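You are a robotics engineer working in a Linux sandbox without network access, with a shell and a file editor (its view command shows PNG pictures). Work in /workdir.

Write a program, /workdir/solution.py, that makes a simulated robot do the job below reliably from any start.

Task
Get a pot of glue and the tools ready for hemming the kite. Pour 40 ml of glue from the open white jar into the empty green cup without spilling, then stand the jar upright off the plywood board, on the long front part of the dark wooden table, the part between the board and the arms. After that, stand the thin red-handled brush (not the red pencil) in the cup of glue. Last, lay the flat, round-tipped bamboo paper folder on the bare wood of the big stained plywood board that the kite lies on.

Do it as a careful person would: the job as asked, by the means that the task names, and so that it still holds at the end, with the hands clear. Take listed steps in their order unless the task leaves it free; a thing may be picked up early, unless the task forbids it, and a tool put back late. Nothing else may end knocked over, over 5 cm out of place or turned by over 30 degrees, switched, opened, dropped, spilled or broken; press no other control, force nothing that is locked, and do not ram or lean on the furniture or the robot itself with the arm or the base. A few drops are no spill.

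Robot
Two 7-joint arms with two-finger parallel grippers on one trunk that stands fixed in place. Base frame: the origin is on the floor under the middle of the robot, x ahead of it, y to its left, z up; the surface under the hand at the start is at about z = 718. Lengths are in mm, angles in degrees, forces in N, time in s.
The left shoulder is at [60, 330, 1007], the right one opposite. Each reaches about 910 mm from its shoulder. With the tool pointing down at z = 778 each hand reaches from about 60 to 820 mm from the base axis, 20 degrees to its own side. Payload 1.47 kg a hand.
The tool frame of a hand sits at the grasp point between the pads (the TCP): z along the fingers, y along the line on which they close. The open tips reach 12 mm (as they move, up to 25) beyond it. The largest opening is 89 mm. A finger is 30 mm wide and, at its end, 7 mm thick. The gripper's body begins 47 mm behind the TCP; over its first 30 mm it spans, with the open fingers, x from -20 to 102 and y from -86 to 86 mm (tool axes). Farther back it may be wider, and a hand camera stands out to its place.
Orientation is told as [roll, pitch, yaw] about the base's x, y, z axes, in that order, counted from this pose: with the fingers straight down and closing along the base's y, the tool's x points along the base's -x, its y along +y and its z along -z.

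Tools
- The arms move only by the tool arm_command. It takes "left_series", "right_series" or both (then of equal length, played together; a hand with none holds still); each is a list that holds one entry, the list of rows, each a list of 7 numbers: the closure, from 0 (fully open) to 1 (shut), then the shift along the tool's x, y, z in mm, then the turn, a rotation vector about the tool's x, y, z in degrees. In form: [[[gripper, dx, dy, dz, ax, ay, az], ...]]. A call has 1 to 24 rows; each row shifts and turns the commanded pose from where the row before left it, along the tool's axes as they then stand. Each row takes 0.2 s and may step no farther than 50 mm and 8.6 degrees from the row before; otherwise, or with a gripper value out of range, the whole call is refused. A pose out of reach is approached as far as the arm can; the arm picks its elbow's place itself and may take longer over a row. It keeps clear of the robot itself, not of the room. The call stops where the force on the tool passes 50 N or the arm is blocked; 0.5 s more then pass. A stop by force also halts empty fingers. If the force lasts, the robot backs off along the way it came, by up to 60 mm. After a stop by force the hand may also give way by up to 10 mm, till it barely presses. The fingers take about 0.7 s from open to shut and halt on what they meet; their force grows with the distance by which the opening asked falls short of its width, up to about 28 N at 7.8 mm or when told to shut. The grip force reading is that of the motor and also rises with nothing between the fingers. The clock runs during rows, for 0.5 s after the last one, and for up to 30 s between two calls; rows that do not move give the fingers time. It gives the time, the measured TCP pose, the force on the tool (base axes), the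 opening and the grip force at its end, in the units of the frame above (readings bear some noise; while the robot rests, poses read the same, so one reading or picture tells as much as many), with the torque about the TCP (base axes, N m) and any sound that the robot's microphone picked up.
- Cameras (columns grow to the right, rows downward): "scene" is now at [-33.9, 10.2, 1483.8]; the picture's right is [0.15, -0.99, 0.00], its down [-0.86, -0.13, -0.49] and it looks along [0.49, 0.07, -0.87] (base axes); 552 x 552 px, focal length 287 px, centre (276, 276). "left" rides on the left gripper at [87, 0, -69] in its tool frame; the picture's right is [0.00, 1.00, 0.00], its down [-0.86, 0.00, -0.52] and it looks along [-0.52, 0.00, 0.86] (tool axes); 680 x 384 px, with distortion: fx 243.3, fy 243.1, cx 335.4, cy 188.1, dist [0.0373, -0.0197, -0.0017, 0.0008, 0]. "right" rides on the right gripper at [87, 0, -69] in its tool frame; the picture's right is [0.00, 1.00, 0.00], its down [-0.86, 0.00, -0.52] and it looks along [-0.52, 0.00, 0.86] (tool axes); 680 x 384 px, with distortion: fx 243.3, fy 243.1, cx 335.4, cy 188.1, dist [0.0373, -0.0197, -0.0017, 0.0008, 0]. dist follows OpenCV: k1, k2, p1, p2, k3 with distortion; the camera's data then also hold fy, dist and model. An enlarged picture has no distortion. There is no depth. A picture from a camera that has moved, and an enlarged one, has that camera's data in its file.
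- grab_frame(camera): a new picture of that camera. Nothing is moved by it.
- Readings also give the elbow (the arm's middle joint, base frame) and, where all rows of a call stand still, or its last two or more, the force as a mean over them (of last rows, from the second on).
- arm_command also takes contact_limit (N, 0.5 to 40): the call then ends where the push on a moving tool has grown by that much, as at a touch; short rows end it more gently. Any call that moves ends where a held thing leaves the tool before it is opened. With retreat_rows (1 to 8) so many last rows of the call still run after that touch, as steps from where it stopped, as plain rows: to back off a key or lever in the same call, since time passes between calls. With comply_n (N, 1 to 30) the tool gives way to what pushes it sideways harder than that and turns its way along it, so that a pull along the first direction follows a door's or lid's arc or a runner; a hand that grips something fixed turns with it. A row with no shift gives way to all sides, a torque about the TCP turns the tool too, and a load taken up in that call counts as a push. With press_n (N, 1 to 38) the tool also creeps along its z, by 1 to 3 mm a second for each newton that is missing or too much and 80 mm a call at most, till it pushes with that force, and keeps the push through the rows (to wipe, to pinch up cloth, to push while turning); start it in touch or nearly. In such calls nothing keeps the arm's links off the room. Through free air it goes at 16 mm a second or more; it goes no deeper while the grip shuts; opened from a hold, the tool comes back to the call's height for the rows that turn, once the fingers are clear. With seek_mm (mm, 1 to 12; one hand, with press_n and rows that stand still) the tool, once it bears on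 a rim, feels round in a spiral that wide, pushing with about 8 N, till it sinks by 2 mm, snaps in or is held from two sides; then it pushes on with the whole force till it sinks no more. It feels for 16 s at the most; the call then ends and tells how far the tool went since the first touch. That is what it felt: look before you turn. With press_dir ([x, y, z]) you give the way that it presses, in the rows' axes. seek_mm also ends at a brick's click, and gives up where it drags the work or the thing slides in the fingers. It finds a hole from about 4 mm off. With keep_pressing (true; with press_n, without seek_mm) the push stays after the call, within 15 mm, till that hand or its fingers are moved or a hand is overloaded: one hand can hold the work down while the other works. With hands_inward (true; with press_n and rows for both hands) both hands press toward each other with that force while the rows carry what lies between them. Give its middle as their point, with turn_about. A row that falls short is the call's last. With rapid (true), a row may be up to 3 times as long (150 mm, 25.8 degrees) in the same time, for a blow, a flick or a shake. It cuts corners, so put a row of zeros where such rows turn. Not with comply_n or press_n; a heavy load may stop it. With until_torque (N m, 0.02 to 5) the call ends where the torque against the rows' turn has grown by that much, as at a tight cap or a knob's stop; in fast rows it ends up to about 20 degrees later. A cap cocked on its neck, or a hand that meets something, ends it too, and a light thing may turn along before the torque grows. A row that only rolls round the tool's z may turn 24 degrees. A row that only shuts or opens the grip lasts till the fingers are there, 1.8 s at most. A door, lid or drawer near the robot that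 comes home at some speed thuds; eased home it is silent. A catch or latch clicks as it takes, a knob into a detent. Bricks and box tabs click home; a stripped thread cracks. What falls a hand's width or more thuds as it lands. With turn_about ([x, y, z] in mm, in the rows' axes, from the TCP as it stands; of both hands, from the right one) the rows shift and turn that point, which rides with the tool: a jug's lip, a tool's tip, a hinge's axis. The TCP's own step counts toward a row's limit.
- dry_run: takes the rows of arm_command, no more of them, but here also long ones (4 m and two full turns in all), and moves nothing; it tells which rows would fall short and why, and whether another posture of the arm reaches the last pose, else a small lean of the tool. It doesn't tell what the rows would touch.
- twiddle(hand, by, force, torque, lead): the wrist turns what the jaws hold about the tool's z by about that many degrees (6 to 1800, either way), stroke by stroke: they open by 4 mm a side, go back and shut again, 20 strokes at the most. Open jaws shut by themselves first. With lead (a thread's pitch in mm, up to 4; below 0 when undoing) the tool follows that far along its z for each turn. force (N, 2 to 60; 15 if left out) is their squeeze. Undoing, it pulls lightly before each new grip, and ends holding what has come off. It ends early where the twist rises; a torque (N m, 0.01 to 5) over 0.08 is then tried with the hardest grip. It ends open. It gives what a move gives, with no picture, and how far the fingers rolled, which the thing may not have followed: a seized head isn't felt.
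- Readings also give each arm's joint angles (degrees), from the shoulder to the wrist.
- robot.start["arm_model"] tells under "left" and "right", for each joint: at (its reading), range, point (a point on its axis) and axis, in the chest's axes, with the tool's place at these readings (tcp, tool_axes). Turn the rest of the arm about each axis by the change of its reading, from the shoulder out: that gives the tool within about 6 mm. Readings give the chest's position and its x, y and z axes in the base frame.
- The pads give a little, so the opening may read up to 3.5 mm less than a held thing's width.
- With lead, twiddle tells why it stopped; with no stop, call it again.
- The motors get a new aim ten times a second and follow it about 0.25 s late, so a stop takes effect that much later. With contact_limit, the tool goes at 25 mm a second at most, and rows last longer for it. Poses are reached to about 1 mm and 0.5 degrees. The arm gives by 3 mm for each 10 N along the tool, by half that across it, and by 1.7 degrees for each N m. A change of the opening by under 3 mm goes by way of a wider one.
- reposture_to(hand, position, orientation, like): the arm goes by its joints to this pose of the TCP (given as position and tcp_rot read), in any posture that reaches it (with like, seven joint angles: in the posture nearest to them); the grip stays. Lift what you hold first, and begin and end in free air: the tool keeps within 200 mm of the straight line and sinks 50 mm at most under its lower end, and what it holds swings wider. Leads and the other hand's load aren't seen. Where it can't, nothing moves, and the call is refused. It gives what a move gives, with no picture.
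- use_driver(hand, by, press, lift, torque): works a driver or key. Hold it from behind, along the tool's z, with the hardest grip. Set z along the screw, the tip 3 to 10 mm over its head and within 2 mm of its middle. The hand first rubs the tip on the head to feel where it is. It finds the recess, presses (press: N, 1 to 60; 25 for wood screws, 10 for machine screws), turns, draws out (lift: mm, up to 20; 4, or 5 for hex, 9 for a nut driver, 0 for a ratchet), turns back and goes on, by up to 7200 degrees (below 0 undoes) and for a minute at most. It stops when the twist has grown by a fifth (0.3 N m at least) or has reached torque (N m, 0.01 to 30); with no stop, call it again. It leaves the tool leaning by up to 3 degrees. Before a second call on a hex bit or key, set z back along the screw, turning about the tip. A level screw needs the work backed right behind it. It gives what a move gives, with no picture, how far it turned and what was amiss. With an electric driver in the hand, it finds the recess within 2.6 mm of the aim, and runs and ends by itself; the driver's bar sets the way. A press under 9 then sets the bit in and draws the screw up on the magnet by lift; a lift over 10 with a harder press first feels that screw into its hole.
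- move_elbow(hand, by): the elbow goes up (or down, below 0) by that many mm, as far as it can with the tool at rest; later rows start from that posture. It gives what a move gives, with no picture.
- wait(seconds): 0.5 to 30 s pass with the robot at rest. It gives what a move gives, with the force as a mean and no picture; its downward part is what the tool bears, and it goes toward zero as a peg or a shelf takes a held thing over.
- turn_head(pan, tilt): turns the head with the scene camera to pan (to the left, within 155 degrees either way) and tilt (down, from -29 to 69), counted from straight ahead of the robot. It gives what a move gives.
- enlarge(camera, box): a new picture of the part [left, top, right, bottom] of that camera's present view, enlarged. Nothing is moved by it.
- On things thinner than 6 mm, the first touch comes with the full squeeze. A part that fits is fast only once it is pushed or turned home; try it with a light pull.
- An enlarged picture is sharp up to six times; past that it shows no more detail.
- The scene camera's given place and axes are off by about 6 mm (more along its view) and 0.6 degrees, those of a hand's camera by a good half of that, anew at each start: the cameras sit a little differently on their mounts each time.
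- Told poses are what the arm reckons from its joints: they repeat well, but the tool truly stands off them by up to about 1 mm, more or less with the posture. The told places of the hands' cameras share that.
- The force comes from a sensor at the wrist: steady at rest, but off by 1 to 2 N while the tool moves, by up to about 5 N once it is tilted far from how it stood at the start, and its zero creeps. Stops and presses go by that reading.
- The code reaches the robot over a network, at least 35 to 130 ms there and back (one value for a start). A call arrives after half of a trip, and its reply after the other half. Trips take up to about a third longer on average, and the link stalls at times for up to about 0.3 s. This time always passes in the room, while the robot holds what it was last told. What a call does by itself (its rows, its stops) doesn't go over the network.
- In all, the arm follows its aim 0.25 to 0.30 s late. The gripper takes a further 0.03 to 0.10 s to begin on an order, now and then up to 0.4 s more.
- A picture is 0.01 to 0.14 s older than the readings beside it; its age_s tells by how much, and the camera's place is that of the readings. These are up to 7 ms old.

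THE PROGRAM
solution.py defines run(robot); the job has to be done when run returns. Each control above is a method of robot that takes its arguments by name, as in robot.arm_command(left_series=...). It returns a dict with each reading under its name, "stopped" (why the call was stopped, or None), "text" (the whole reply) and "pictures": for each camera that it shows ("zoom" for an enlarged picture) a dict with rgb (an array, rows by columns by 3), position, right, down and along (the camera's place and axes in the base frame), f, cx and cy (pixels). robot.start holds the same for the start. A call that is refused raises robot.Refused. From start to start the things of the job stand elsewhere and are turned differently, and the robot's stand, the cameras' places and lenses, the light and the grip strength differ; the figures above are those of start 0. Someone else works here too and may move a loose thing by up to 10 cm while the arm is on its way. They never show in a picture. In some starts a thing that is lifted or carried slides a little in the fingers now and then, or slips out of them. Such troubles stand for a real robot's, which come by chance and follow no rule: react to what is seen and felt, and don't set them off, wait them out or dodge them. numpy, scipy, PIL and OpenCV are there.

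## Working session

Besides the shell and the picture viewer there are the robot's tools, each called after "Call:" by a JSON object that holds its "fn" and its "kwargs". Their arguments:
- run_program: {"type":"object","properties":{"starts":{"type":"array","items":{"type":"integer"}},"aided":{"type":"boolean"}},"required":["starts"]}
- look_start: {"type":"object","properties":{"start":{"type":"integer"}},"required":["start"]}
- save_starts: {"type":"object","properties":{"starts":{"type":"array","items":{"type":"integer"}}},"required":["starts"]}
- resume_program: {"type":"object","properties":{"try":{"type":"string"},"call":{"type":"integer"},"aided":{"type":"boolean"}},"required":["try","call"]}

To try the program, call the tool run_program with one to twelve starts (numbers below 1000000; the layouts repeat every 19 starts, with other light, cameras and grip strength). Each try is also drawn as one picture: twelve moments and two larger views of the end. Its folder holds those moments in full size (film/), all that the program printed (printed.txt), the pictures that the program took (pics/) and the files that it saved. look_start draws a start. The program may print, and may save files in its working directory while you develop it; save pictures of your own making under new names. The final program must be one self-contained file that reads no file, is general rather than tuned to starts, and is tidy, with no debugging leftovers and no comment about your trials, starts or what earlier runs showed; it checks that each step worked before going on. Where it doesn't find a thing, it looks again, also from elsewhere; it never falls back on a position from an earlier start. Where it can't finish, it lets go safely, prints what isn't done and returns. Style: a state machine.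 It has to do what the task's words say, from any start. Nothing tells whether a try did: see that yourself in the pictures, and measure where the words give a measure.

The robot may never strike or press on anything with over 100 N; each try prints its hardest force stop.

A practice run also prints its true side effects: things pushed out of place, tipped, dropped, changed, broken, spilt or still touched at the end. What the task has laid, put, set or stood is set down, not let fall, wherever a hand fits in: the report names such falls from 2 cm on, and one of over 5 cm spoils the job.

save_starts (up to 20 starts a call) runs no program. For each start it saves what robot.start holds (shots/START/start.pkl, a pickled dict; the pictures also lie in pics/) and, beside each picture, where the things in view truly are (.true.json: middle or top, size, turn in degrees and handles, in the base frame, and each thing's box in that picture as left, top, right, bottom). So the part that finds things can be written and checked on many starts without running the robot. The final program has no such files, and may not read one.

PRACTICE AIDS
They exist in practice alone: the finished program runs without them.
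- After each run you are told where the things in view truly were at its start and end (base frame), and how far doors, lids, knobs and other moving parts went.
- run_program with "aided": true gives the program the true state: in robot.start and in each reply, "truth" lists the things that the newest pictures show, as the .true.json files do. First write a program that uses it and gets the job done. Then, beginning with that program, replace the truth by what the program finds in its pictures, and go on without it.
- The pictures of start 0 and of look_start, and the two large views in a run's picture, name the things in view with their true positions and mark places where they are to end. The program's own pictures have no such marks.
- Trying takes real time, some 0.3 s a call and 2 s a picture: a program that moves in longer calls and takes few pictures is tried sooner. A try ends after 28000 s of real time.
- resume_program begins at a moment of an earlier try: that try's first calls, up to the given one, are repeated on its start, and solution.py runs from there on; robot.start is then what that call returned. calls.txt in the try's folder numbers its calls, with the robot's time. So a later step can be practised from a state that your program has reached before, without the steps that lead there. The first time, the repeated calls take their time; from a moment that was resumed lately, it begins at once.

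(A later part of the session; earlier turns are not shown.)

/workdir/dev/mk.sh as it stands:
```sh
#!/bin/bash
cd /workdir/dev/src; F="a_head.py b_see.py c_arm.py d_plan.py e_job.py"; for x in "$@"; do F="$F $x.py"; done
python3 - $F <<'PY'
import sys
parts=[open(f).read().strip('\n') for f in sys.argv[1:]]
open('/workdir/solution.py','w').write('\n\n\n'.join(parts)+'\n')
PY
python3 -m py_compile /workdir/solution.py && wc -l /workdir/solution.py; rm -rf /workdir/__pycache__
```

Call:
{"fn": "run_program", "kwargs": {"starts": [421,416,420,422,413,410], "aided": true}}

```text
start 421: the program ran to its end; ended at 67 s after 75 calls; force stops 0; side effects: spilled 41 ml or g; glue jar is still touched; something was spilt; picture: runs/046_start421/film.png
truly, at the start (base frame, mm): glue jar middle [808.0, 20.0, 766.0], turned 102.0 degrees; rinse cup middle [417.0, 80.0, 761.0], turned 58.0 degrees; bench front leaf top [375.0, 97.0, 718.0], turned -90.0 degrees; glue brush middle [661.0, -213.0, 723.0], turned 78.0 degrees; bamboo paper folder middle [511.0, 93.0, 721.0], turned -101.0 degrees; plywood work board top [910.0, -180.0, 720.0], turned -90.0 degrees; paper offcut middle [490.0, -287.0, 720.0], its own corners [[468.0, -248.0, 718.0], [478.0, -300.0, 722.0], [507.0, -330.0, 718.0], [499.0, -226.0, 718.0]], 100% lying open; paper offcut middle [522.0, -253.0, 719.0], its own corners [[500.0, -223.0, 718.0], [469.0, -246.0, 718.0], [558.0, -286.0, 718.0], [555.0, -253.0, 718.0]], 100% lying open; paper offcut middle [552.0, -220.0, 719.0], its own corners [[532.0, -207.0, 723.0], [535.0, -244.0, 719.0], [567.0, -255.0, 718.0], [568.0, -196.0, 718.0]], 100% lying open; paper offcut middle [485.0, -358.0, 720.0], its own corners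 [[449.0, -344.0, 718.0], [460.0, -370.0, 718.0], [494.0, -373.0, 721.0], [518.0, -345.0, 718.0]], 100% lying open; paper offcut middle [523.0, -335.0, 720.0], its own corners [[502.0, -327.0, 719.0], [507.0, -337.0, 719.0], [545.0, -350.0, 718.0], [531.0, -328.0, 718.0]], 100% lying open; paper offcut middle [547.0, -314.0, 720.0], its own corners [[542.0, -289.0, 718.0], [533.0, -330.0, 718.0], [558.0, -323.0, 720.0], [559.0, -303.0, 718.0]], 100% lying open; line spool middle [505.0, -428.0, 738.0], turned -70.0 degrees; small open bag middle [505.0, -428.0, 734.0]
truly, at the end (base frame, mm): glue jar middle [485.0, -25.0, 887.0], turned 168.0 degrees; rinse cup middle [417.0, 80.0, 761.0], turned 58.0 degrees; bench front leaf top [375.0, 97.0, 718.0], turned -90.0 degrees; glue brush middle [661.0, -213.0, 723.0], turned 78.0 degrees; bamboo paper folder middle [511.0, 93.0, 721.0], turned -101.0 degrees; plywood work board top [910.0, -180.0, 720.0], turned -90.0 degrees; paper offcut middle [552.0, -220.0, 719.0], its own corners [[532.0, -207.0, 723.0], [535.0, -244.0, 719.0], [567.0, -255.0, 718.0], [568.0, -196.0, 718.0]], 100% lying open; paper offcut middle [522.0, -253.0, 719.0], its own corners [[500.0, -223.0, 718.0], [469.0, -246.0, 718.0], [558.0, -286.0, 718.0], [555.0, -253.0, 718.0]], 100% lying open; paper scrap middle [713.0, -67.0, 721.0], its own corners [[700.0, -63.0, 720.0], [715.0, -80.0, 720.0], [724.0, -74.0, 720.0], [712.0, -53.0, 720.0]], 100% lying open; paper offcut middle [490.0, -287.0, 720.0], its own corners [[468.0, -248.0, 718.0], [478.0, -300.0, 722.0], [507.0, -330.0, 718.0], [499.0, -226.0, 718.0]], 100% lying open; paper offcut middle [547.0, -314.0, 720.0], its own corners [[542.0, -289.0, 718.0], [533.0, -330.0, 718.0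], [558.0, -323.0, 720.0], [559.0, -303.0, 718.0]], 100% lying open; paper offcut middle [523.0, -335.0, 720.0], its own corners [[502.0, -327.0, 719.0], [507.0, -337.0, 719.0], [545.0, -350.0, 718.0], [531.0, -328.0, 718.0]], 100% lying open; thread spool middle [485.0, 570.0, 739.0], turned -90.0 degrees; paper offcut middle [485.0, -358.0, 720.0], its own corners [[449.0, -344.0, 718.0], [460.0, -370.0, 718.0], [494.0, -373.0, 721.0], [518.0, -345.0, 718.0]], 100% lying open; clothes peg middle [495.0, 640.0, 723.0], turned -70.0 degrees; clothes peg middle [570.0, 650.0, 723.0], turned -20.0 degrees
END t 66.5

start 416: the program ran to its end; ended at 63 s after 78 calls; force stops 0; side effects: spilled 41 ml or g; glue jar is still touched; something was spilt; picture: runs/046_start416/film.png
truly, at the start (base frame, mm): glue jar middle [710.0, -26.0, 766.0], turned 178.0 degrees; rinse cup middle [492.0, 14.0, 761.0], turned 155.0 degrees; bench front leaf top [375.0, 48.0, 718.0], turned -90.0 degrees; glue brush middle [630.0, -94.0, 723.0], turned 103.0 degrees; bamboo paper folder middle [338.0, -137.0, 721.0], turned 117.0 degrees; plywood work board top [910.0, -230.0, 720.0], turned -90.0 degrees; paper offcut middle [490.0, -337.0, 720.0], its own corners [[468.0, -298.0, 718.0], [478.0, -350.0, 722.0], [507.0, -380.0, 718.0], [499.0, -276.0, 718.0]], 100% lying open; paper offcut middle [522.0, -303.0, 719.0], its own corners [[500.0, -273.0, 718.0], [469.0, -295.0, 718.0], [558.0, -336.0, 718.0], [555.0, -303.0, 718.0]], 100% lying open; paper offcut middle [552.0, -270.0, 719.0], its own corners [[532.0, -257.0, 723.0], [535.0, -294.0, 719.0], [567.0, -305.0, 718.0], [568.0, -245.0, 718.0]], 100% lying open
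truly, at the end (base frame, mm): glue jar middle [541.0, -96.0, 888.0], turned -128.0 degrees; rinse cup middle [492.0, 14.0, 761.0], turned 155.0 degrees; bench front leaf top [375.0, 48.0, 718.0], turned -90.0 degrees; glue brush middle [630.0, -94.0, 723.0], turned 103.0 degrees; bamboo paper folder middle [338.0, -137.0, 721.0], turned 117.0 degrees; plywood work board top [910.0, -230.0, 720.0], turned -90.0 degrees; paper offcut middle [552.0, -270.0, 719.0], its own corners [[532.0, -257.0, 723.0], [535.0, -294.0, 719.0], [567.0, -305.0, 718.0], [568.0, -245.0, 718.0]], 100% lying open; paper offcut middle [522.0, -303.0, 719.0], its own corners [[500.0, -273.0, 718.0], [469.0, -295.0, 718.0], [558.0, -336.0, 718.0], [555.0, -303.0, 718.0]], 100% lying open; paper offcut middle [490.0, -337.0, 720.0], its own corners [[468.0, -298.0, 718.0], [478.0, -350.0, 722.0], [507.0, -380.0, 718.0], [499.0, -276.0, 718.0]], 100% lying open; paper offcut middle [547.0, -364.0, 720.0], its own corners [[542.0, -339.0, 718.0], [533.0, -380.0, 718.0], [558.0, -373.0, 720.0], [559.0, -353.0, 718.0]], 100% lying open; paper offcut middle [523.0, -385.0, 720.0], its own corners [[502.0, -377.0, 719.0], [507.0, -387.0, 719.0], [545.0, -399.0, 718.0], [531.0, -378.0, 718.0]], 100% lying open; paper offcut middle [485.0, -408.0, 720.0], its own corners [[449.0, -394.0, 718.0], [460.0, -420.0, 718.0], [494.0, -423.0, 721.0], [518.0, -395.0, 718.0]], 100% lying open; clothes peg middle [495.0, 590.0, 723.0], turned -70.0 degrees; thread spool middle [485.0, 520.0, 739.0], turned -90.0 degrees; glue jar cap middle [903.0, -73.0, 727.0], turned -90.0 degrees; clothes peg middle [570.0, 600.0, 723.0], turned -20.0 degrees
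END t 63.2

start 420: the program ran to its end; ended at 63 s after 78 calls; force stops 0; side effects: spilled 42 ml or g; glue jar is still touched; something was spilt; picture: runs/046_start420/film.png
truly, at the start (base frame, mm): glue jar middle [728.0, -95.0, 766.0], turned 167.0 degrees; rinse cup middle [564.0, -68.0, 761.0], turned -145.0 degrees; bench front leaf top [375.0, -3.0, 718.0], turned -90.0 degrees; glue brush middle [694.0, -446.0, 723.0], turned 90.0 degrees; bamboo paper folder middle [465.0, -119.0, 721.0], turned -82.0 degrees; plywood work board top [910.0, -280.0, 720.0], turned -90.0 degrees; thread spool middle [485.0, 470.0, 739.0], turned -90.0 degrees; paper offcut middle [490.0, -387.0, 720.0], its own corners [[468.0, -348.0, 718.0], [478.0, -400.0, 722.0], [507.0, -430.0, 718.0], [499.0, -326.0, 718.0]], 100% lying open; clothes peg middle [495.0, 540.0, 723.0], turned -70.0 degrees; paper offcut middle [522.0, -353.0, 719.0], its own corners [[500.0, -323.0, 718.0], [469.0, -346.0, 718.0], [558.0, -386.0, 718.0], [555.0, -353.0, 718.0]], 100% lying open; paper offcut middle [552.0, -320.0, 719.0], its own corners [[532.0, -307.0, 723.0], [535.0, -344.0, 719.0], [567.0, -355.0, 718.0], [568.0, -296.0, 718.0]], 100% lying open; paper offcut middle [485.0, -458.0, 720.0], its own corners [[449.0, -444.0, 718.0], [460.0, -470.0, 718.0], [494.0, -473.0, 721.0], [518.0, -445.0, 718.0]], 100% lying open
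truly, at the end (base frame, mm): glue jar middle [592.0, -191.0, 888.0], turned -159.0 degrees; rinse cup middle [564.0, -68.0, 761.0], turned -145.0 degrees; bench front leaf top [375.0, -3.0, 718.0], turned -90.0 degrees; glue brush middle [694.0, -446.0, 723.0], turned 90.0 degrees; bamboo paper folder middle [465.0, -119.0, 721.0], turned -82.0 degrees; plywood work board top [910.0, -280.0, 720.0], turned -90.0 degrees; paper scrap middle [713.0, -167.0, 721.0], its own corners [[700.0, -163.0, 720.0], [715.0, -180.0, 720.0], [724.0, -174.0, 720.0], [712.0, -153.0, 720.0]], 100% lying open; paper offcut middle [552.0, -320.0, 719.0], its own corners [[532.0, -307.0, 723.0], [535.0, -344.0, 719.0], [567.0, -355.0, 718.0], [568.0, -296.0, 718.0]], 100% lying open; paper offcut middle [522.0, -353.0, 719.0], its own corners [[500.0, -323.0, 718.0], [469.0, -346.0, 718.0], [558.0, -386.0, 718.0], [555.0, -353.0, 718.0]], 100% lying open; paper offcut middle [490.0, -387.0, 720.0], its own corners [[468.0, -348.0, 718.0], [478.0, -400.0, 722.0], [507.0, -430.0, 718.0], [499.0, -326.0, 718.0]], 100% lying open; paper offcut middle [485.0, -458.0, 720.0], its own corners [[449.0, -444.0, 718.0], [460.0, -470.0, 718.0], [494.0, -473.0, 721.0], [518.0, -445.0, 718.0]], 100% lying open; glue jar cap middle [903.0, -123.0, 727.0], turned -90.0 degrees; line spool middle [505.0, -528.0, 738.0], turned -70.0 degrees; small open bag middle [505.0, -528.0, 734.0]; clothes peg middle [495.0, 540.0, 723.0], turned -70.0 degrees; thread spool middle [485.0, 470.0, 739.0], turned -90.0 degrees
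END t 62.6

start 422: the program ran to its end; ended at 66 s after 75 calls; force stops 0; side effects: spilled 41 ml or g; glue jar is still touched; something was spilt; picture: runs/046_start422/film.png
truly, at the start (base frame, mm): glue jar middle [703.0, -32.0, 766.0], turned 21.0 degrees; rinse cup middle [528.0, 18.0, 761.0], turned -101.0 degrees; bench front leaf top [375.0, 47.0, 718.0], turned -90.0 degrees; glue brush middle [673.0, -248.0, 723.0], turned -85.0 degrees; bamboo paper folder middle [378.0, -330.0, 721.0], turned -99.0 degrees; plywood work board top [910.0, -230.0, 720.0], turned -90.0 degrees; paper offcut middle [490.0, -337.0, 720.0], its own corners [[468.0, -298.0, 718.0], [478.0, -350.0, 722.0], [507.0, -380.0, 718.0], [499.0, -276.0, 718.0]], 100% lying open; paper offcut middle [522.0, -303.0, 719.0], its own corners [[500.0, -273.0, 718.0], [469.0, -296.0, 718.0], [558.0, -336.0, 718.0], [555.0, -303.0, 718.0]], 100% lying open; paper offcut middle [552.0, -270.0, 719.0], its own corners [[532.0, -257.0, 723.0], [535.0, -294.0, 719.0], [567.0, -305.0, 718.0], [568.0, -246.0, 718.0]], 100% lying open; paper offcut middle [485.0, -408.0, 720.0], its own corners [[449.0, -394.0, 718.0], [460.0, -420.0, 718.0], [494.0, -423.0, 721.0], [518.0, -395.0, 718.0]], 100% lying open; paper offcut middle [523.0, -385.0, 720.0], its own corners [[502.0, -377.0, 719.0], [507.0, -387.0, 719.0], [545.0, -400.0, 718.0], [531.0, -378.0, 718.0]], 100% lying open; paper offcut middle [547.0, -364.0, 720.0], its own corners [[542.0, -339.0, 718.0], [533.0, -380.0, 718.0], [558.0, -373.0, 720.0], [559.0, -353.0, 718.0]], 100% lying open; line spool middle [505.0, -478.0, 738.0], turned -70.0 degrees; small open bag middle [505.0, -478.0, 734.0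]
truly, at the end (base frame, mm): glue jar middle [575.0, -101.0, 887.0], turned 73.0 degrees; rinse cup middle [528.0, 18.0, 761.0], turned -101.0 degrees; bench front leaf top [375.0, 47.0, 718.0], turned -90.0 degrees; glue brush middle [673.0, -248.0, 723.0], turned -85.0 degrees; bamboo paper folder middle [378.0, -330.0, 721.0], turned -99.0 degrees; paper scrap middle [713.0, -117.0, 721.0], its own corners [[700.0, -113.0, 720.0], [715.0, -130.0, 720.0], [724.0, -124.0, 720.0], [712.0, -103.0, 720.0]], 100% lying open; paper offcut middle [552.0, -270.0, 719.0], its own corners [[532.0, -257.0, 723.0], [535.0, -294.0, 719.0], [567.0, -305.0, 718.0], [568.0, -246.0, 718.0]], 100% lying open; paper offcut middle [522.0, -303.0, 719.0], its own corners [[500.0, -273.0, 718.0], [469.0, -296.0, 718.0], [558.0, -336.0, 718.0], [555.0, -303.0, 718.0]], 100% lying open; paper offcut middle [490.0, -337.0, 720.0], its own corners [[468.0, -298.0, 718.0], [478.0, -350.0, 722.0], [507.0, -380.0, 718.0], [499.0, -276.0, 718.0]], 100% lying open; paper offcut middle [547.0, -364.0, 720.0], its own corners [[542.0, -339.0, 718.0], [533.0, -380.0, 718.0], [558.0, -373.0, 720.0], [559.0, -353.0, 718.0]], 100% lying open; paper offcut middle [523.0, -385.0, 720.0], its own corners [[502.0, -377.0, 719.0], [507.0, -387.0, 719.0], [545.0, -400.0, 718.0], [531.0, -378.0, 718.0]], 100% lying open; paper offcut middle [485.0, -408.0, 720.0], its own corners [[449.0, -394.0, 718.0], [460.0, -420.0, 718.0], [494.0, -423.0, 721.0], [518.0, -395.0, 718.0]], 100% lying open; glue jar cap middle [903.0, -73.0, 727.0], turned -90.0 degrees; clothes peg middle [495.0, 590.0, 723.0], turned -70.0 degrees; thread spool middle [485.0, 520.0, 739.0], turned -90.0 degrees; clothes peg middle [570.0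, 600.0, 723.0], turned -20.0 degrees
END t 66.2

start 413: the program ran to its end; ended at 69 s after 69 calls; force stops 0; side effects: spilled 39 ml or g; glue jar is still touched; something was spilt; picture: runs/046_start413/film.png
truly, at the start (base frame, mm): glue jar middle [750.0, -33.0, 766.0], turned 152.0 degrees; rinse cup middle [325.0, -9.0, 761.0], turned 15.0 degrees; bench front leaf top [375.0, 47.0, 718.0], turned -90.0 degrees; glue brush middle [626.0, -157.0, 723.0], turned 81.0 degrees; bamboo paper folder middle [230.0, -267.0, 721.0], turned 78.0 degrees; plywood work board top [910.0, -230.0, 720.0], turned -90.0 degrees; paper offcut middle [490.0, -337.0, 720.0], its own corners [[468.0, -298.0, 718.0], [478.0, -350.0, 722.0], [507.0, -380.0, 718.0], [499.0, -276.0, 718.0]], 100% lying open; paper offcut middle [522.0, -303.0, 719.0], its own corners [[500.0, -273.0, 718.0], [469.0, -296.0, 718.0], [558.0, -336.0, 718.0], [555.0, -303.0, 718.0]], 100% lying open; paper offcut middle [552.0, -270.0, 719.0], its own corners [[532.0, -257.0, 723.0], [535.0, -294.0, 719.0], [567.0, -305.0, 718.0], [568.0, -246.0, 718.0]], 100% lying open; paper offcut middle [547.0, -364.0, 720.0], its own corners [[542.0, -339.0, 718.0], [533.0, -380.0, 718.0], [558.0, -373.0, 720.0], [559.0, -353.0, 718.0]], 100% lying open; paper offcut middle [523.0, -385.0, 720.0], its own corners [[502.0, -377.0, 719.0], [507.0, -387.0, 719.0], [545.0, -400.0, 718.0], [531.0, -378.0, 718.0]], 100% lying open; paper offcut middle [485.0, -408.0, 720.0], its own corners [[449.0, -394.0, 718.0], [460.0, -420.0, 718.0], [494.0, -423.0, 721.0], [518.0, -395.0, 718.0]], 100% lying open; line spool middle [505.0, -478.0, 738.0], turned -70.0 degrees; small open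 bag middle [505.0, -478.0, 734.0]
truly, at the end (base frame, mm): glue jar middle [398.0, -113.0, 888.0], turned -141.0 degrees; rinse cup middle [325.0, -9.0, 761.0], turned 15.0 degrees; bench front leaf top [375.0, 47.0, 718.0], turned -90.0 degrees; glue brush middle [626.0, -157.0, 723.0], turned 81.0 degrees; bamboo paper folder middle [230.0, -267.0, 721.0], turned 78.0 degrees; plywood work board top [910.0, -230.0, 720.0], turned -90.0 degrees; paper offcut middle [552.0, -270.0, 719.0], its own corners [[532.0, -257.0, 723.0], [535.0, -294.0, 719.0], [567.0, -305.0, 718.0], [568.0, -246.0, 718.0]], 100% lying open; paper offcut middle [522.0, -303.0, 719.0], its own corners [[500.0, -273.0, 718.0], [469.0, -296.0, 718.0], [558.0, -336.0, 718.0], [555.0, -303.0, 718.0]], 100% lying open; paper offcut middle [490.0, -337.0, 720.0], its own corners [[468.0, -298.0, 718.0], [478.0, -350.0, 722.0], [507.0, -380.0, 718.0], [499.0, -276.0, 718.0]], 100% lying open; paper offcut middle [547.0, -364.0, 720.0], its own corners [[542.0, -339.0, 718.0], [533.0, -380.0, 718.0], [558.0, -373.0, 720.0], [559.0, -353.0, 718.0]], 100% lying open; paper offcut middle [523.0, -385.0, 720.0], its own corners [[502.0, -377.0, 719.0], [507.0, -387.0, 719.0], [545.0, -400.0, 718.0], [531.0, -378.0, 718.0]], 100% lying open; paper offcut middle [485.0, -408.0, 720.0], its own corners [[449.0, -394.0, 718.0], [460.0, -420.0, 718.0], [494.0, -423.0, 721.0], [518.0, -395.0, 718.0]], 100% lying open; paper scrap middle [713.0, -117.0, 721.0], its own corners [[700.0, -113.0, 720.0], [715.0, -130.0, 720.0], [724.0, -124.0, 720.0], [712.0, -103.0, 720.0]], 100% lying open; clothes peg middle [495.0, 590.0, 723.0], turned -70.0 degrees; thread spool middle [485.0, 520.0, 739.0], turned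 -90.0 degrees; clothes peg middle [570.0, 600.0, 723.0], turned -20.0 degrees
END t 69.2

start 410: the program ran to its end; ended at 64 s after 75 calls; force stops 0; side effects: spilled 39 ml or g; glue jar is still touched; something was spilt; picture: runs/046_start410/film.png
truly, at the start (base frame, mm): glue jar middle [756.0, -33.0, 766.0], turned -54.0 degrees; rinse cup middle [504.0, -15.0, 761.0], turned 158.0 degrees; bench front leaf top [375.0, 47.0, 718.0], turned -90.0 degrees; glue brush middle [632.0, -151.0, 723.0], turned 68.0 degrees; bamboo paper folder middle [239.0, -169.0, 721.0], turned -41.0 degrees; plywood work board top [910.0, -230.0, 720.0], turned -90.0 degrees; paper offcut middle [490.0, -337.0, 720.0], its own corners [[468.0, -298.0, 718.0], [478.0, -350.0, 722.0], [507.0, -380.0, 718.0], [499.0, -276.0, 718.0]], 100% lying open; paper offcut middle [522.0, -303.0, 719.0], its own corners [[500.0, -273.0, 718.0], [469.0, -296.0, 718.0], [558.0, -336.0, 718.0], [555.0, -303.0, 718.0]], 100% lying open; paper offcut middle [552.0, -270.0, 719.0], its own corners [[532.0, -257.0, 723.0], [535.0, -294.0, 719.0], [567.0, -305.0, 718.0], [568.0, -246.0, 718.0]], 100% lying open; paper offcut middle [485.0, -408.0, 720.0], its own corners [[449.0, -394.0, 718.0], [460.0, -420.0, 718.0], [494.0, -423.0, 721.0], [518.0, -395.0, 718.0]], 100% lying open; paper offcut middle [523.0, -385.0, 720.0], its own corners [[502.0, -377.0, 719.0], [507.0, -387.0, 719.0], [545.0, -400.0, 718.0], [531.0, -378.0, 718.0]], 100% lying open; paper offcut middle [547.0, -364.0, 720.0], its own corners [[542.0, -339.0, 718.0], [533.0, -380.0, 718.0], [558.0, -373.0, 720.0], [559.0, -353.0, 718.0]], 100% lying open
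truly, at the end (base frame, mm): glue jar middle [543.0, -127.0, 886.0], turned 3.0 degrees; rinse cup middle [504.0, -15.0, 761.0], turned 158.0 degrees; bench front leaf top [375.0, 47.0, 718.0], turned -90.0 degrees; glue brush middle [632.0, -151.0, 723.0], turned 68.0 degrees; bamboo paper folder middle [239.0, -169.0, 721.0], turned -41.0 degrees; plywood work board top [910.0, -230.0, 720.0], turned -90.0 degrees; paper offcut middle [552.0, -270.0, 719.0], its own corners [[532.0, -257.0, 723.0], [535.0, -294.0, 719.0], [567.0, -305.0, 718.0], [568.0, -246.0, 718.0]], 100% lying open; paper scrap middle [713.0, -117.0, 721.0], its own corners [[700.0, -113.0, 720.0], [715.0, -130.0, 720.0], [724.0, -124.0, 720.0], [712.0, -103.0, 720.0]], 100% lying open; paper offcut middle [522.0, -303.0, 719.0], its own corners [[500.0, -273.0, 718.0], [469.0, -296.0, 718.0], [558.0, -336.0, 718.0], [555.0, -303.0, 718.0]], 100% lying open; paper offcut middle [490.0, -337.0, 720.0], its own corners [[468.0, -298.0, 718.0], [478.0, -350.0, 722.0], [507.0, -380.0, 718.0], [499.0, -276.0, 718.0]], 100% lying open; paper offcut middle [547.0, -364.0, 720.0], its own corners [[542.0, -339.0, 718.0], [533.0, -380.0, 718.0], [558.0, -373.0, 720.0], [559.0, -353.0, 718.0]], 100% lying open; paper offcut middle [523.0, -385.0, 720.0], its own corners [[502.0, -377.0, 719.0], [507.0, -387.0, 719.0], [545.0, -400.0, 718.0], [531.0, -378.0, 718.0]], 100% lying open; paper offcut middle [485.0, -408.0, 720.0], its own corners [[449.0, -394.0, 718.0], [460.0, -420.0, 718.0], [494.0, -423.0, 721.0], [518.0, -395.0, 718.0]], 100% lying open; line spool middle [505.0, -478.0, 738.0], turned -70.0 degrees; clothes peg middle [495.0, 590.0, 723.0], turned -70.0 degrees; small open bag middle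 [505.0, -478.0, 734.0]
END t 64.4
```

```bash
cd /workdir; dev/mk.sh; cmp solution.py dev/final_v8.py && echo restored
```

```text
1698 /workdir/solution.py
restored
```

Call:
{"fn": "run_program", "kwargs": {"starts": [424,425,426,427,428,429,430,431,432,433,434,435]}}

```text
start 424: the program ran to its end; ended at 232 s after 210 calls; force stops 0; side effects: none; picture: runs/047_start424/film.png
truly, at the start (base frame, mm): glue jar middle [817.0, -104.0, 766.0], turned -58.0 degrees; rinse cup middle [474.0, -81.0, 761.0], turned 92.0 degrees; bench front leaf top [375.0, -3.0, 718.0], turned -90.0 degrees; glue brush middle [678.0, -75.0, 723.0], turned -83.0 degrees; bamboo paper folder middle [322.0, -359.0, 721.0], turned -144.0 degrees; plywood work board top [910.0, -280.0, 720.0], turned -90.0 degrees; paper offcut middle [490.0, -387.0, 720.0], its own corners [[468.0, -348.0, 718.0], [478.0, -400.0, 722.0], [507.0, -430.0, 718.0], [499.0, -326.0, 718.0]], 100% lying open
truly, at the end (base frame, mm): glue jar middle [291.0, 124.0, 764.0], turned 3.0 degrees; rinse cup middle [474.0, -81.0, 761.0], turned 92.0 degrees; bench front leaf top [375.0, -3.0, 718.0], turned -90.0 degrees; glue brush middle [466.0, -58.0, 794.0], turned -78.0 degrees; bamboo paper folder middle [696.0, -299.0, 723.0], turned -120.0 degrees; plywood work board top [910.0, -280.0, 720.0], turned -90.0 degrees; line spool middle [505.0, -528.0, 738.0], turned -70.0 degrees; small open bag middle [505.0, -528.0, 734.0]; clothes peg middle [495.0, 540.0, 723.0], turned -70.0 degrees; thread spool middle [485.0, 470.0, 739.0], turned -90.0 degrees; clothes peg middle [570.0, 550.0, 723.0], turned -20.0 degrees; paper offcut middle [485.0, -458.0, 720.0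], its own corners [[449.0, -444.0, 718.0], [460.0, -470.0, 718.0], [494.0, -473.0, 721.0], [518.0, -445.0, 718.0]], 100% lying open; paper offcut middle [523.0, -435.0, 720.0], its own corners [[502.0, -427.0, 719.0], [507.0, -437.0, 719.0], [545.0, -450.0, 718.0], [531.0, -428.0, 718.0]], 100% lying open
BRING_BRUSH: the right arm was stopped: stopped in row 11 (right hand): the held thing left the tool; the commanded pose is now the measured one
LAY_FOLDER: the right arm was stopped: stopped in row 24 (right hand): the held thing left the tool; the commanded pose is now the measured one
All done; the level of the glue in the cup reads 47 ml.

start 425: the program ran to its end; ended at 178 s after 151 calls; force stops 0; side effects: none; picture: runs/047_start425/film.png
truly, at the start (base frame, mm): glue jar middle [794.0, -37.0, 766.0], turned 76.0 degrees; rinse cup middle [366.0, -5.0, 761.0], turned 159.0 degrees; bench front leaf top [375.0, 47.0, 718.0], turned -90.0 degrees; glue brush middle [656.0, -344.0, 723.0], turned -40.0 degrees; bamboo paper folder middle [264.0, -219.0, 721.0], turned -37.0 degrees; plywood work board top [910.0, -230.0, 720.0], turned -90.0 degrees
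truly, at the end (base frame, mm): glue jar middle [262.0, 285.0, 764.0], turned 171.0 degrees; rinse cup middle [366.0, -5.0, 761.0], turned 159.0 degrees; bench front leaf top [375.0, 47.0, 718.0], turned -90.0 degrees; glue brush middle [349.0, 13.0, 793.0], turned -47.0 degrees; bamboo paper folder middle [674.0, -248.0, 723.0], turned -90.0 degrees; plywood work board top [910.0, -230.0, 720.0], turned -90.0 degrees; clothes peg middle [495.0, 590.0, 723.0], turned -70.0 degrees; thread spool middle [485.0, 520.0, 739.0], turned -90.0 degrees; clothes peg middle [570.0, 600.0, 723.0], turned -20.0 degrees; line spool middle [505.0, -478.0, 738.0], turned -70.0 degrees; small open bag middle [505.0, -478.0, 734.0]; pencil middle [630.0, 540.0, 722.0], turned -2.0 degrees
All done; the level of the glue in the cup reads 42 ml.

start 426: the program ran to its end; ended at 173 s after 159 calls; force stops 0; side effects: none; picture: runs/047_start426/film.png
truly, at the start (base frame, mm): glue jar middle [769.0, -28.0, 766.0], turned 46.0 degrees; rinse cup middle [501.0, -2.0, 761.0], turned -142.0 degrees; bench front leaf top [375.0, 48.0, 718.0], turned -90.0 degrees; glue brush middle [659.0, -314.0, 723.0], turned 91.0 degrees; bamboo paper folder middle [441.0, -195.0, 721.0], turned -107.0 degrees; plywood work board top [910.0, -230.0, 720.0], turned -90.0 degrees; thread spool middle [485.0, 520.0, 739.0], turned -90.0 degrees; clothes peg middle [495.0, 590.0, 723.0], turned -70.0 degrees; clothes peg middle [570.0, 600.0, 723.0], turned -20.0 degrees; pencil middle [630.0, 540.0, 722.0], turned -2.0 degrees
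truly, at the end (base frame, mm): glue jar middle [323.0, 153.0, 764.0], turned 91.0 degrees; rinse cup middle [501.0, -2.0, 761.0], turned -142.0 degrees; bench front leaf top [375.0, 48.0, 718.0], turned -90.0 degrees; glue brush middle [489.0, 19.0, 793.0], turned -61.0 degrees; bamboo paper folder middle [694.0, -22.0, 723.0], turned -120.0 degrees; plywood work board top [910.0, -230.0, 720.0], turned -90.0 degrees; clothes peg middle [495.0, 590.0, 723.0], turned -70.0 degrees; thread spool middle [485.0, 520.0, 739.0], turned -90.0 degrees; clothes peg middle [570.0, 600.0, 723.0], turned -20.0 degrees; line spool middle [505.0, -478.0, 738.0], turned -70.0 degrees; small open bag middle [505.0, -478.0, 734.0]; pencil middle [630.0, 540.0, 722.0], turned -2.0 degrees
All done; the level of the glue in the cup reads 42 ml.

start 427: the program ran to its end; ended at 177 s after 153 calls; force stops 0; side effects: none; picture: runs/047_start427/film.png
truly, at the start (base frame, mm): glue jar middle [786.0, 0.0, 766.0], turned 16.0 degrees; rinse cup middle [525.0, 17.0, 761.0], turned -53.0 degrees; bench front leaf top [375.0, 47.0, 718.0], turned -90.0 degrees; glue brush middle [649.0, -291.0, 723.0], turned 124.0 degrees; bamboo paper folder middle [311.0, -230.0, 721.0], turned -170.0 degrees; plywood work board top [910.0, -230.0, 720.0], turned -90.0 degrees
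truly, at the end (base frame, mm): glue jar middle [386.0, 221.0, 764.0], turned 41.0 degrees; rinse cup middle [525.0, 17.0, 761.0], turned -53.0 degrees; bench front leaf top [375.0, 47.0, 718.0], turned -90.0 degrees; glue brush middle [531.0, 41.0, 793.0], turned -106.0 degrees; bamboo paper folder middle [692.0, -24.0, 723.0], turned -120.0 degrees; plywood work board top [910.0, -230.0, 720.0], turned -90.0 degrees; clothes peg middle [495.0, 590.0, 723.0], turned -70.0 degrees; thread spool middle [485.0, 520.0, 739.0], turned -90.0 degrees; clothes peg middle [570.0, 600.0, 723.0], turned -20.0 degrees; line spool middle [505.0, -478.0, 738.0], turned -70.0 degrees; small open bag middle [505.0, -478.0, 734.0]; pencil middle [630.0, 540.0, 722.0], turned -2.0 degrees
All done; the level of the glue in the cup reads 40 ml.

start 428: the program ran to its end; ended at 171 s after 157 calls; force stops 0; side effects: none; picture: runs/047_start428/film.png
truly, at the start (base frame, mm): glue jar middle [614.0, 0.0, 766.0], turned -36.0 degrees; rinse cup middle [495.0, 20.0, 761.0], turned 168.0 degrees; bench front leaf top [375.0, 98.0, 718.0], turned -90.0 degrees; glue brush middle [669.0, -267.0, 723.0], turned -108.0 degrees; bamboo paper folder middle [347.0, -256.0, 721.0], turned -157.0 degrees; plywood work board top [910.0, -180.0, 720.0], turned -90.0 degrees; paper offcut middle [490.0, -287.0, 720.0], its own corners [[468.0, -248.0, 718.0], [478.0, -300.0, 722.0], [507.0, -330.0, 718.0], [499.0, -226.0, 718.0]], 100% lying open; paper offcut middle [522.0, -253.0, 719.0], its own corners [[500.0, -223.0, 718.0], [469.0, -245.0, 718.0], [558.0, -286.0, 718.0], [555.0, -253.0, 718.0]], 100% lying open
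truly, at the end (base frame, mm): glue jar middle [353.0, 259.0, 764.0], turned -52.0 degrees; rinse cup middle [495.0, 20.0, 761.0], turned 168.0 degrees; bench front leaf top [375.0, 98.0, 718.0], turned -90.0 degrees; glue brush middle [476.0, 36.0, 793.0], turned -42.0 degrees; bamboo paper folder middle [693.0, 17.0, 723.0], turned -120.0 degrees; plywood work board top [910.0, -180.0, 720.0], turned -90.0 degrees; thread spool middle [485.0, 570.0, 739.0], turned -90.0 degrees; clothes peg middle [495.0, 640.0, 723.0], turned -70.0 degrees; clothes peg middle [570.0, 650.0, 723.0], turned -20.0 degrees; pencil middle [630.0, 590.0, 722.0], turned -2.0 degrees; line spool middle [505.0, -428.0, 738.0], turned -70.0 degrees; small open bag middle [505.0, -428.0, 734.0]
All done; the level of the glue in the cup reads 42 ml.

start 429: the program ran to its end; ended at 200 s after 180 calls; force stops 0; side effects: none; picture: runs/047_start429/film.png
truly, at the start (base frame, mm): glue jar middle [756.0, -33.0, 766.0], turned -54.0 degrees; rinse cup middle [504.0, -15.0, 761.0], turned 158.0 degrees; bench front leaf top [375.0, 47.0, 718.0], turned -90.0 degrees; glue brush middle [632.0, -151.0, 723.0], turned 68.0 degrees; bamboo paper folder middle [239.0, -169.0, 721.0], turned -41.0 degrees; plywood work board top [910.0, -230.0, 720.0], turned -90.0 degrees
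truly, at the end (base frame, mm): glue jar middle [321.0, 158.0, 764.0], turned 1.0 degrees; rinse cup middle [504.0, -15.0, 761.0], turned 158.0 degrees; bench front leaf top [375.0, 47.0, 718.0], turned -90.0 degrees; glue brush middle [485.0, 0.0, 794.0], turned -41.0 degrees; bamboo paper folder middle [672.0, -244.0, 723.0], turned -90.0 degrees; plywood work board top [910.0, -230.0, 720.0], turned -90.0 degrees; clothes peg middle [495.0, 590.0, 723.0], turned -70.0 degrees; thread spool middle [485.0, 520.0, 739.0], turned -90.0 degrees; clothes peg middle [570.0, 600.0, 723.0], turned -20.0 degrees; line spool middle [505.0, -478.0, 738.0], turned -70.0 degrees; small open bag middle [505.0, -478.0, 734.0]; pencil middle [630.0, 540.0, 722.0], turned -2.0 degrees
TAKE_FOLDER: the fingers did not close on the folder
All done; the level of the glue in the cup reads 41 ml.

start 430: the program ran to its end; ended at 173 s after 158 calls; force stops 0; side effects: none; picture: runs/047_start430/film.png
truly, at the start (base frame, mm): glue jar middle [659.0, -72.0, 766.0], turned 4.0 degrees; rinse cup middle [546.0, -3.0, 761.0], turned 172.0 degrees; bench front leaf top [375.0, 47.0, 718.0], turned -90.0 degrees; glue brush middle [645.0, -303.0, 723.0], turned 79.0 degrees; bamboo paper folder middle [438.0, -130.0, 721.0], turned 151.0 degrees; plywood work board top [910.0, -230.0, 720.0], turned -90.0 degrees; paper offcut middle [490.0, -337.0, 720.0], its own corners [[468.0, -298.0, 718.0], [478.0, -350.0, 722.0], [507.0, -380.0, 718.0], [499.0, -276.0, 718.0]], 100% lying open; paper offcut middle [522.0, -303.0, 719.0], its own corners [[500.0, -273.0, 718.0], [469.0, -296.0, 718.0], [558.0, -336.0, 718.0], [555.0, -303.0, 718.0]], 100%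 lying open; paper offcut middle [552.0, -270.0, 719.0], its own corners [[532.0, -257.0, 723.0], [535.0, -294.0, 719.0], [567.0, -305.0, 718.0], [568.0, -246.0, 718.0]], 100% lying open; paper offcut middle [523.0, -385.0, 720.0], its own corners [[502.0, -377.0, 719.0], [507.0, -387.0, 719.0], [545.0, -400.0, 718.0], [531.0, -378.0, 718.0]], 100% lying open; paper offcut middle [485.0, -408.0, 720.0], its own corners [[449.0, -394.0, 718.0], [460.0, -420.0, 718.0], [494.0, -423.0, 721.0], [518.0, -395.0, 718.0]], 100% lying open; paper offcut middle [547.0, -364.0, 720.0], its own corners [[542.0, -339.0, 718.0], [533.0, -380.0, 718.0], [558.0, -373.0, 720.0], [559.0, -353.0, 718.0]], 100% lying open; line spool middle [505.0, -478.0, 738.0], turned -70.0 degrees; small open bag middle [505.0, -478.0, 734.0]; paper scrap middle [713.0, -117.0, 721.0], its own corners [[700.0, -113.0, 720.0], [715.0, -130.0, 720.0], [724.0, -124.0, 720.0], [712.0, -103.0, 720.0]], 100% lying open
truly, at the end (base frame, mm): glue jar middle [418.0, 220.0, 764.0], turned 33.0 degrees; rinse cup middle [545.0, -2.0, 761.0], turned 172.0 degrees; bench front leaf top [375.0, 47.0, 718.0], turned -90.0 degrees; glue brush middle [532.0, 19.0, 793.0], turned -60.0 degrees; bamboo paper folder middle [673.0, -242.0, 723.0], turned 90.0 degrees; plywood work board top [910.0, -230.0, 720.0], turned -90.0 degrees; clothes peg middle [495.0, 590.0, 723.0], turned -70.0 degrees; thread spool middle [485.0, 520.0, 739.0], turned -90.0 degrees; clothes peg middle [570.0, 600.0, 723.0], turned -20.0 degrees; line spool middle [505.0, -478.0, 738.0], turned -70.0 degrees; small open bag middle [505.0, -478.0, 734.0]; pencil middle [630.0, 540.0, 722.0], turned -2.0 degrees
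All done; the level of the glue in the cup reads 41 ml.

start 431: the program ran to its end; ended at 169 s after 156 calls; force stops 0; side effects: none; picture: runs/047_start431/film.png
truly, at the start (base frame, mm): glue jar middle [817.0, -54.0, 766.0], turned -58.0 degrees; rinse cup middle [519.0, -26.0, 761.0], turned 38.0 degrees; bench front leaf top [375.0, 47.0, 718.0], turned -90.0 degrees; glue brush middle [636.0, -218.0, 723.0], turned -79.0 degrees; bamboo paper folder middle [344.0, -85.0, 721.0], turned 57.0 degrees; plywood work board top [910.0, -230.0, 720.0], turned -90.0 degrees
truly, at the end (base frame, mm): glue jar middle [322.0, 159.0, 764.0], turned -6.0 degrees; rinse cup middle [519.0, -26.0, 761.0], turned 38.0 degrees; bench front leaf top [375.0, 47.0, 718.0], turned -90.0 degrees; glue brush middle [519.0, -2.0, 793.0], turned -92.0 degrees; bamboo paper folder middle [696.0, -239.0, 723.0], turned 60.0 degrees; plywood work board top [910.0, -230.0, 720.0], turned -90.0 degrees; clothes peg middle [495.0, 590.0, 723.0], turned -70.0 degrees; thread spool middle [485.0, 520.0, 739.0], turned -90.0 degrees; clothes peg middle [570.0, 600.0, 723.0], turned -20.0 degrees; line spool middle [505.0, -478.0, 738.0], turned -70.0 degrees; small open bag middle [505.0, -478.0, 734.0]; pencil middle [630.0, 540.0, 722.0], turned -2.0 degrees
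All done; the level of the glue in the cup reads 44 ml.

start 432: the program ran to its end; ended at 201 s after 171 calls; force stops 0; side effects: none; picture: runs/047_start432/film.png
truly, at the start (base frame, mm): glue jar middle [750.0, -33.0, 766.0], turned 152.0 degrees; rinse cup middle [325.0, -9.0, 761.0], turned 15.0 degrees; bench front leaf top [375.0, 47.0, 718.0], turned -90.0 degrees; glue brush middle [626.0, -157.0, 723.0], turned 81.0 degrees; bamboo paper folder middle [230.0, -267.0, 721.0], turned 78.0 degrees; plywood work board top [910.0, -230.0, 720.0], turned -90.0 degrees; paper offcut middle [490.0, -337.0, 720.0], its own corners [[468.0, -298.0, 718.0], [478.0, -350.0, 722.0], [507.0, -380.0, 718.0], [499.0, -276.0, 718.0]], 100% lying open; paper offcut middle [522.0, -303.0, 719.0], its own corners [[500.0, -273.0, 718.0], [469.0, -296.0, 718.0], [558.0, -336.0, 718.0], [555.0, -303.0, 718.0]], 100% lying open; paper offcut middle [552.0, -270.0, 719.0], its own corners [[532.0, -257.0, 723.0], [535.0, -294.0, 719.0], [567.0, -305.0, 718.0], [568.0, -246.0, 718.0]], 100% lying open; paper offcut middle [523.0, -385.0, 720.0], its own corners [[502.0, -377.0, 719.0], [507.0, -387.0, 719.0], [545.0, -400.0, 718.0], [531.0, -378.0, 718.0]], 100% lying open; paper offcut middle [547.0, -364.0, 720.0], its own corners [[542.0, -339.0, 718.0], [533.0, -380.0, 718.0], [558.0, -373.0, 720.0], [559.0, -353.0, 718.0]], 100% lying open; paper offcut middle [485.0, -408.0, 720.0], its own corners [[449.0, -394.0, 718.0], [460.0, -420.0, 718.0], [494.0, -423.0, 721.0], [518.0, -395.0, 718.0]], 100% lying open; line spool middle [505.0, -478.0, 738.0], turned -70.0 degrees; small open bag middle [505.0, -478.0, 734.0]
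truly, at the end (base frame, mm): glue jar middle [259.0, 253.0, 764.0], turned -115.0 degrees; rinse cup middle [325.0, -9.0, 761.0], turned 15.0 degrees; bench front leaf top [375.0, 47.0, 718.0], turned -90.0 degrees; glue brush middle [313.0, 13.0, 793.0], turned -59.0 degrees; bamboo paper folder middle [696.0, -1.0, 723.0], turned 60.0 degrees; plywood work board top [910.0, -230.0, 720.0], turned -90.0 degrees; clothes peg middle [495.0, 590.0, 723.0], turned -70.0 degrees; thread spool middle [485.0, 520.0, 739.0], turned -90.0 degrees; clothes peg middle [570.0, 600.0, 723.0], turned -20.0 degrees; line spool middle [505.0, -478.0, 738.0], turned -70.0 degrees; small open bag middle [505.0, -478.0, 734.0]; pencil middle [630.0, 540.0, 722.0], turned -2.0 degrees
TAKE_BRUSH: the brush has moved
All done; the level of the glue in the cup reads 41 ml.

start 433: the program ran to its end; ended at 181 s after 153 calls; force stops 0; side effects: none; picture: runs/047_start433/film.png
truly, at the start (base frame, mm): glue jar middle [817.0, -54.0, 766.0], turned -58.0 degrees; rinse cup middle [555.0, -23.0, 761.0], turned 66.0 degrees; bench front leaf top [375.0, 47.0, 718.0], turned -90.0 degrees; glue brush middle [682.0, 33.0, 723.0], turned -80.0 degrees; bamboo paper folder middle [280.0, -97.0, 721.0], turned 22.0 degrees; plywood work board top [910.0, -230.0, 720.0], turned -90.0 degrees
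truly, at the end (base frame, mm): glue jar middle [385.0, 161.0, 764.0], turned -11.0 degrees; rinse cup middle [555.0, -23.0, 761.0], turned 66.0 degrees; bench front leaf top [375.0, 47.0, 718.0], turned -90.0 degrees; glue brush middle [545.0, -46.0, 793.0], turned 68.0 degrees; bamboo paper folder middle [696.0, -235.0, 723.0], turned 60.0 degrees; plywood work board top [910.0, -230.0, 720.0], turned -90.0 degrees; clothes peg middle [495.0, 590.0, 723.0], turned -70.0 degrees; thread spool middle [485.0, 520.0, 739.0], turned -90.0 degrees; clothes peg middle [570.0, 600.0, 723.0], turned -20.0 degrees; line spool middle [505.0, -478.0, 738.0], turned -70.0 degrees; small open bag middle [505.0, -478.0, 734.0]; pencil middle [630.0, 540.0, 722.0], turned -2.0 degrees
All done; the level of the glue in the cup reads 40 ml.

start 434: the program ran to its end; ended at 295 s after 253 calls; force stops 0; side effects: none; picture: runs/047_start434/film.png
truly, at the start (base frame, mm): glue jar middle [725.0, -66.0, 766.0], turned 5.0 degrees; rinse cup middle [330.0, -37.0, 761.0], turned -4.0 degrees; bench front leaf top [375.0, -2.0, 718.0], turned -90.0 degrees; glue brush middle [718.0, -416.0, 724.0], turned 93.0 degrees; bamboo paper folder middle [334.0, -262.0, 721.0], turned -159.0 degrees; plywood work board top [910.0, -280.0, 720.0], turned -90.0 degrees; paper offcut middle [490.0, -387.0, 720.0], its own corners [[468.0, -348.0, 718.0], [478.0, -400.0, 722.0], [507.0, -430.0, 718.0], [499.0, -326.0, 718.0]], 100% lying open; paper offcut middle [485.0, -458.0, 720.0], its own corners [[449.0, -444.0, 718.0], [460.0, -470.0, 718.0], [494.0, -473.0, 721.0], [518.0, -445.0, 718.0]], 100% lying open; paper offcut middle [523.0, -435.0, 720.0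], its own corners [[502.0, -427.0, 719.0], [507.0, -437.0, 719.0], [545.0, -449.0, 718.0], [531.0, -428.0, 718.0]], 100% lying open; line spool middle [505.0, -528.0, 738.0], turned -70.0 degrees; paper offcut middle [522.0, -353.0, 719.0], its own corners [[500.0, -323.0, 718.0], [469.0, -345.0, 718.0], [558.0, -386.0, 718.0], [555.0, -353.0, 718.0]], 100% lying open; paper offcut middle [547.0, -414.0, 720.0], its own corners [[542.0, -389.0, 718.0], [533.0, -430.0, 718.0], [558.0, -423.0, 720.0], [559.0, -403.0, 718.0]], 100% lying open; small open bag middle [505.0, -528.0, 734.0]; paper offcut middle [552.0, -320.0, 719.0], its own corners [[532.0, -307.0, 723.0], [535.0, -344.0, 719.0], [567.0, -355.0, 718.0], [568.0, -295.0, 718.0]], 100% lying open
truly, at the end (base frame, mm): glue jar middle [255.0, 224.0, 764.0], turned 99.0 degrees; rinse cup middle [330.0, -37.0, 761.0], turned -4.0 degrees; bench front leaf top [375.0, -2.0, 718.0], turned -90.0 degrees; glue brush middle [316.0, -17.0, 793.0], turned -58.0 degrees; bamboo paper folder middle [694.0, -300.0, 723.0], turned -120.0 degrees; plywood work board top [910.0, -280.0, 720.0], turned -90.0 degrees; line spool middle [505.0, -528.0, 738.0], turned -70.0 degrees; small open bag middle [505.0, -528.0, 734.0]; clothes peg middle [495.0, 540.0, 723.0], turned -70.0 degrees; thread spool middle [485.0, 470.0, 739.0], turned -90.0 degrees; clothes peg middle [570.0, 550.0, 723.0], turned -20.0 degrees; paper offcut middle [485.0, -458.0, 720.0], its own corners [[449.0, -444.0, 718.0], [460.0, -470.0, 718.0], [494.0, -473.0, 721.0], [518.0, -445.0, 718.0]], 100% lying open; paper offcut middle [523.0, -435.0, 720.0], its own corners [[502.0, -427.0, 719.0], [507.0, -437.0, 719.0], [545.0, -449.0, 718.0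], [531.0, -428.0, 718.0]], 100% lying open
POUR: the jar has slid in the fingers
BRING_BRUSH: the right arm was stopped: stopped in row 16 (right hand): the held thing left the tool; the commanded pose is now the measured one
LAY_FOLDER: the right arm was stopped: stopped in row 9 (right hand): the held thing left the tool; the commanded pose is now the measured one
All done; the level of the glue in the cup reads 44 ml.

start 435: the program ran to its end; ended at 171 s after 163 calls; force stops 0; side effects: none; picture: runs/047_start435/film.png
truly, at the start (base frame, mm): glue jar middle [710.0, -26.0, 766.0], turned 178.0 degrees; rinse cup middle [492.0, 14.0, 761.0], turned 155.0 degrees; bench front leaf top [375.0, 47.0, 718.0], turned -90.0 degrees; glue brush middle [630.0, -94.0, 723.0], turned 103.0 degrees; bamboo paper folder middle [338.0, -138.0, 721.0], turned 117.0 degrees; plywood work board top [910.0, -230.0, 720.0], turned -90.0 degrees
truly, at the end (base frame, mm): glue jar middle [355.0, 219.0, 764.0], turned -151.0 degrees; rinse cup middle [492.0, 14.0, 761.0], turned 155.0 degrees; bench front leaf top [375.0, 47.0, 718.0], turned -90.0 degrees; glue brush middle [473.0, 29.0, 794.0], turned -40.0 degrees; bamboo paper folder middle [653.0, -125.0, 723.0], turned 90.0 degrees; plywood work board top [910.0, -230.0, 720.0], turned -90.0 degrees; clothes peg middle [495.0, 590.0, 723.0], turned -70.0 degrees; thread spool middle [485.0, 520.0, 739.0], turned -90.0 degrees; clothes peg middle [570.0, 600.0, 723.0], turned -20.0 degrees; line spool middle [505.0, -478.0, 738.0], turned -70.0 degrees; small open bag middle [505.0, -478.0, 734.0]; pencil middle [630.0, 540.0, 722.0], turned -2.0 degrees
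All done; the level of the glue in the cup reads 45 ml.
```

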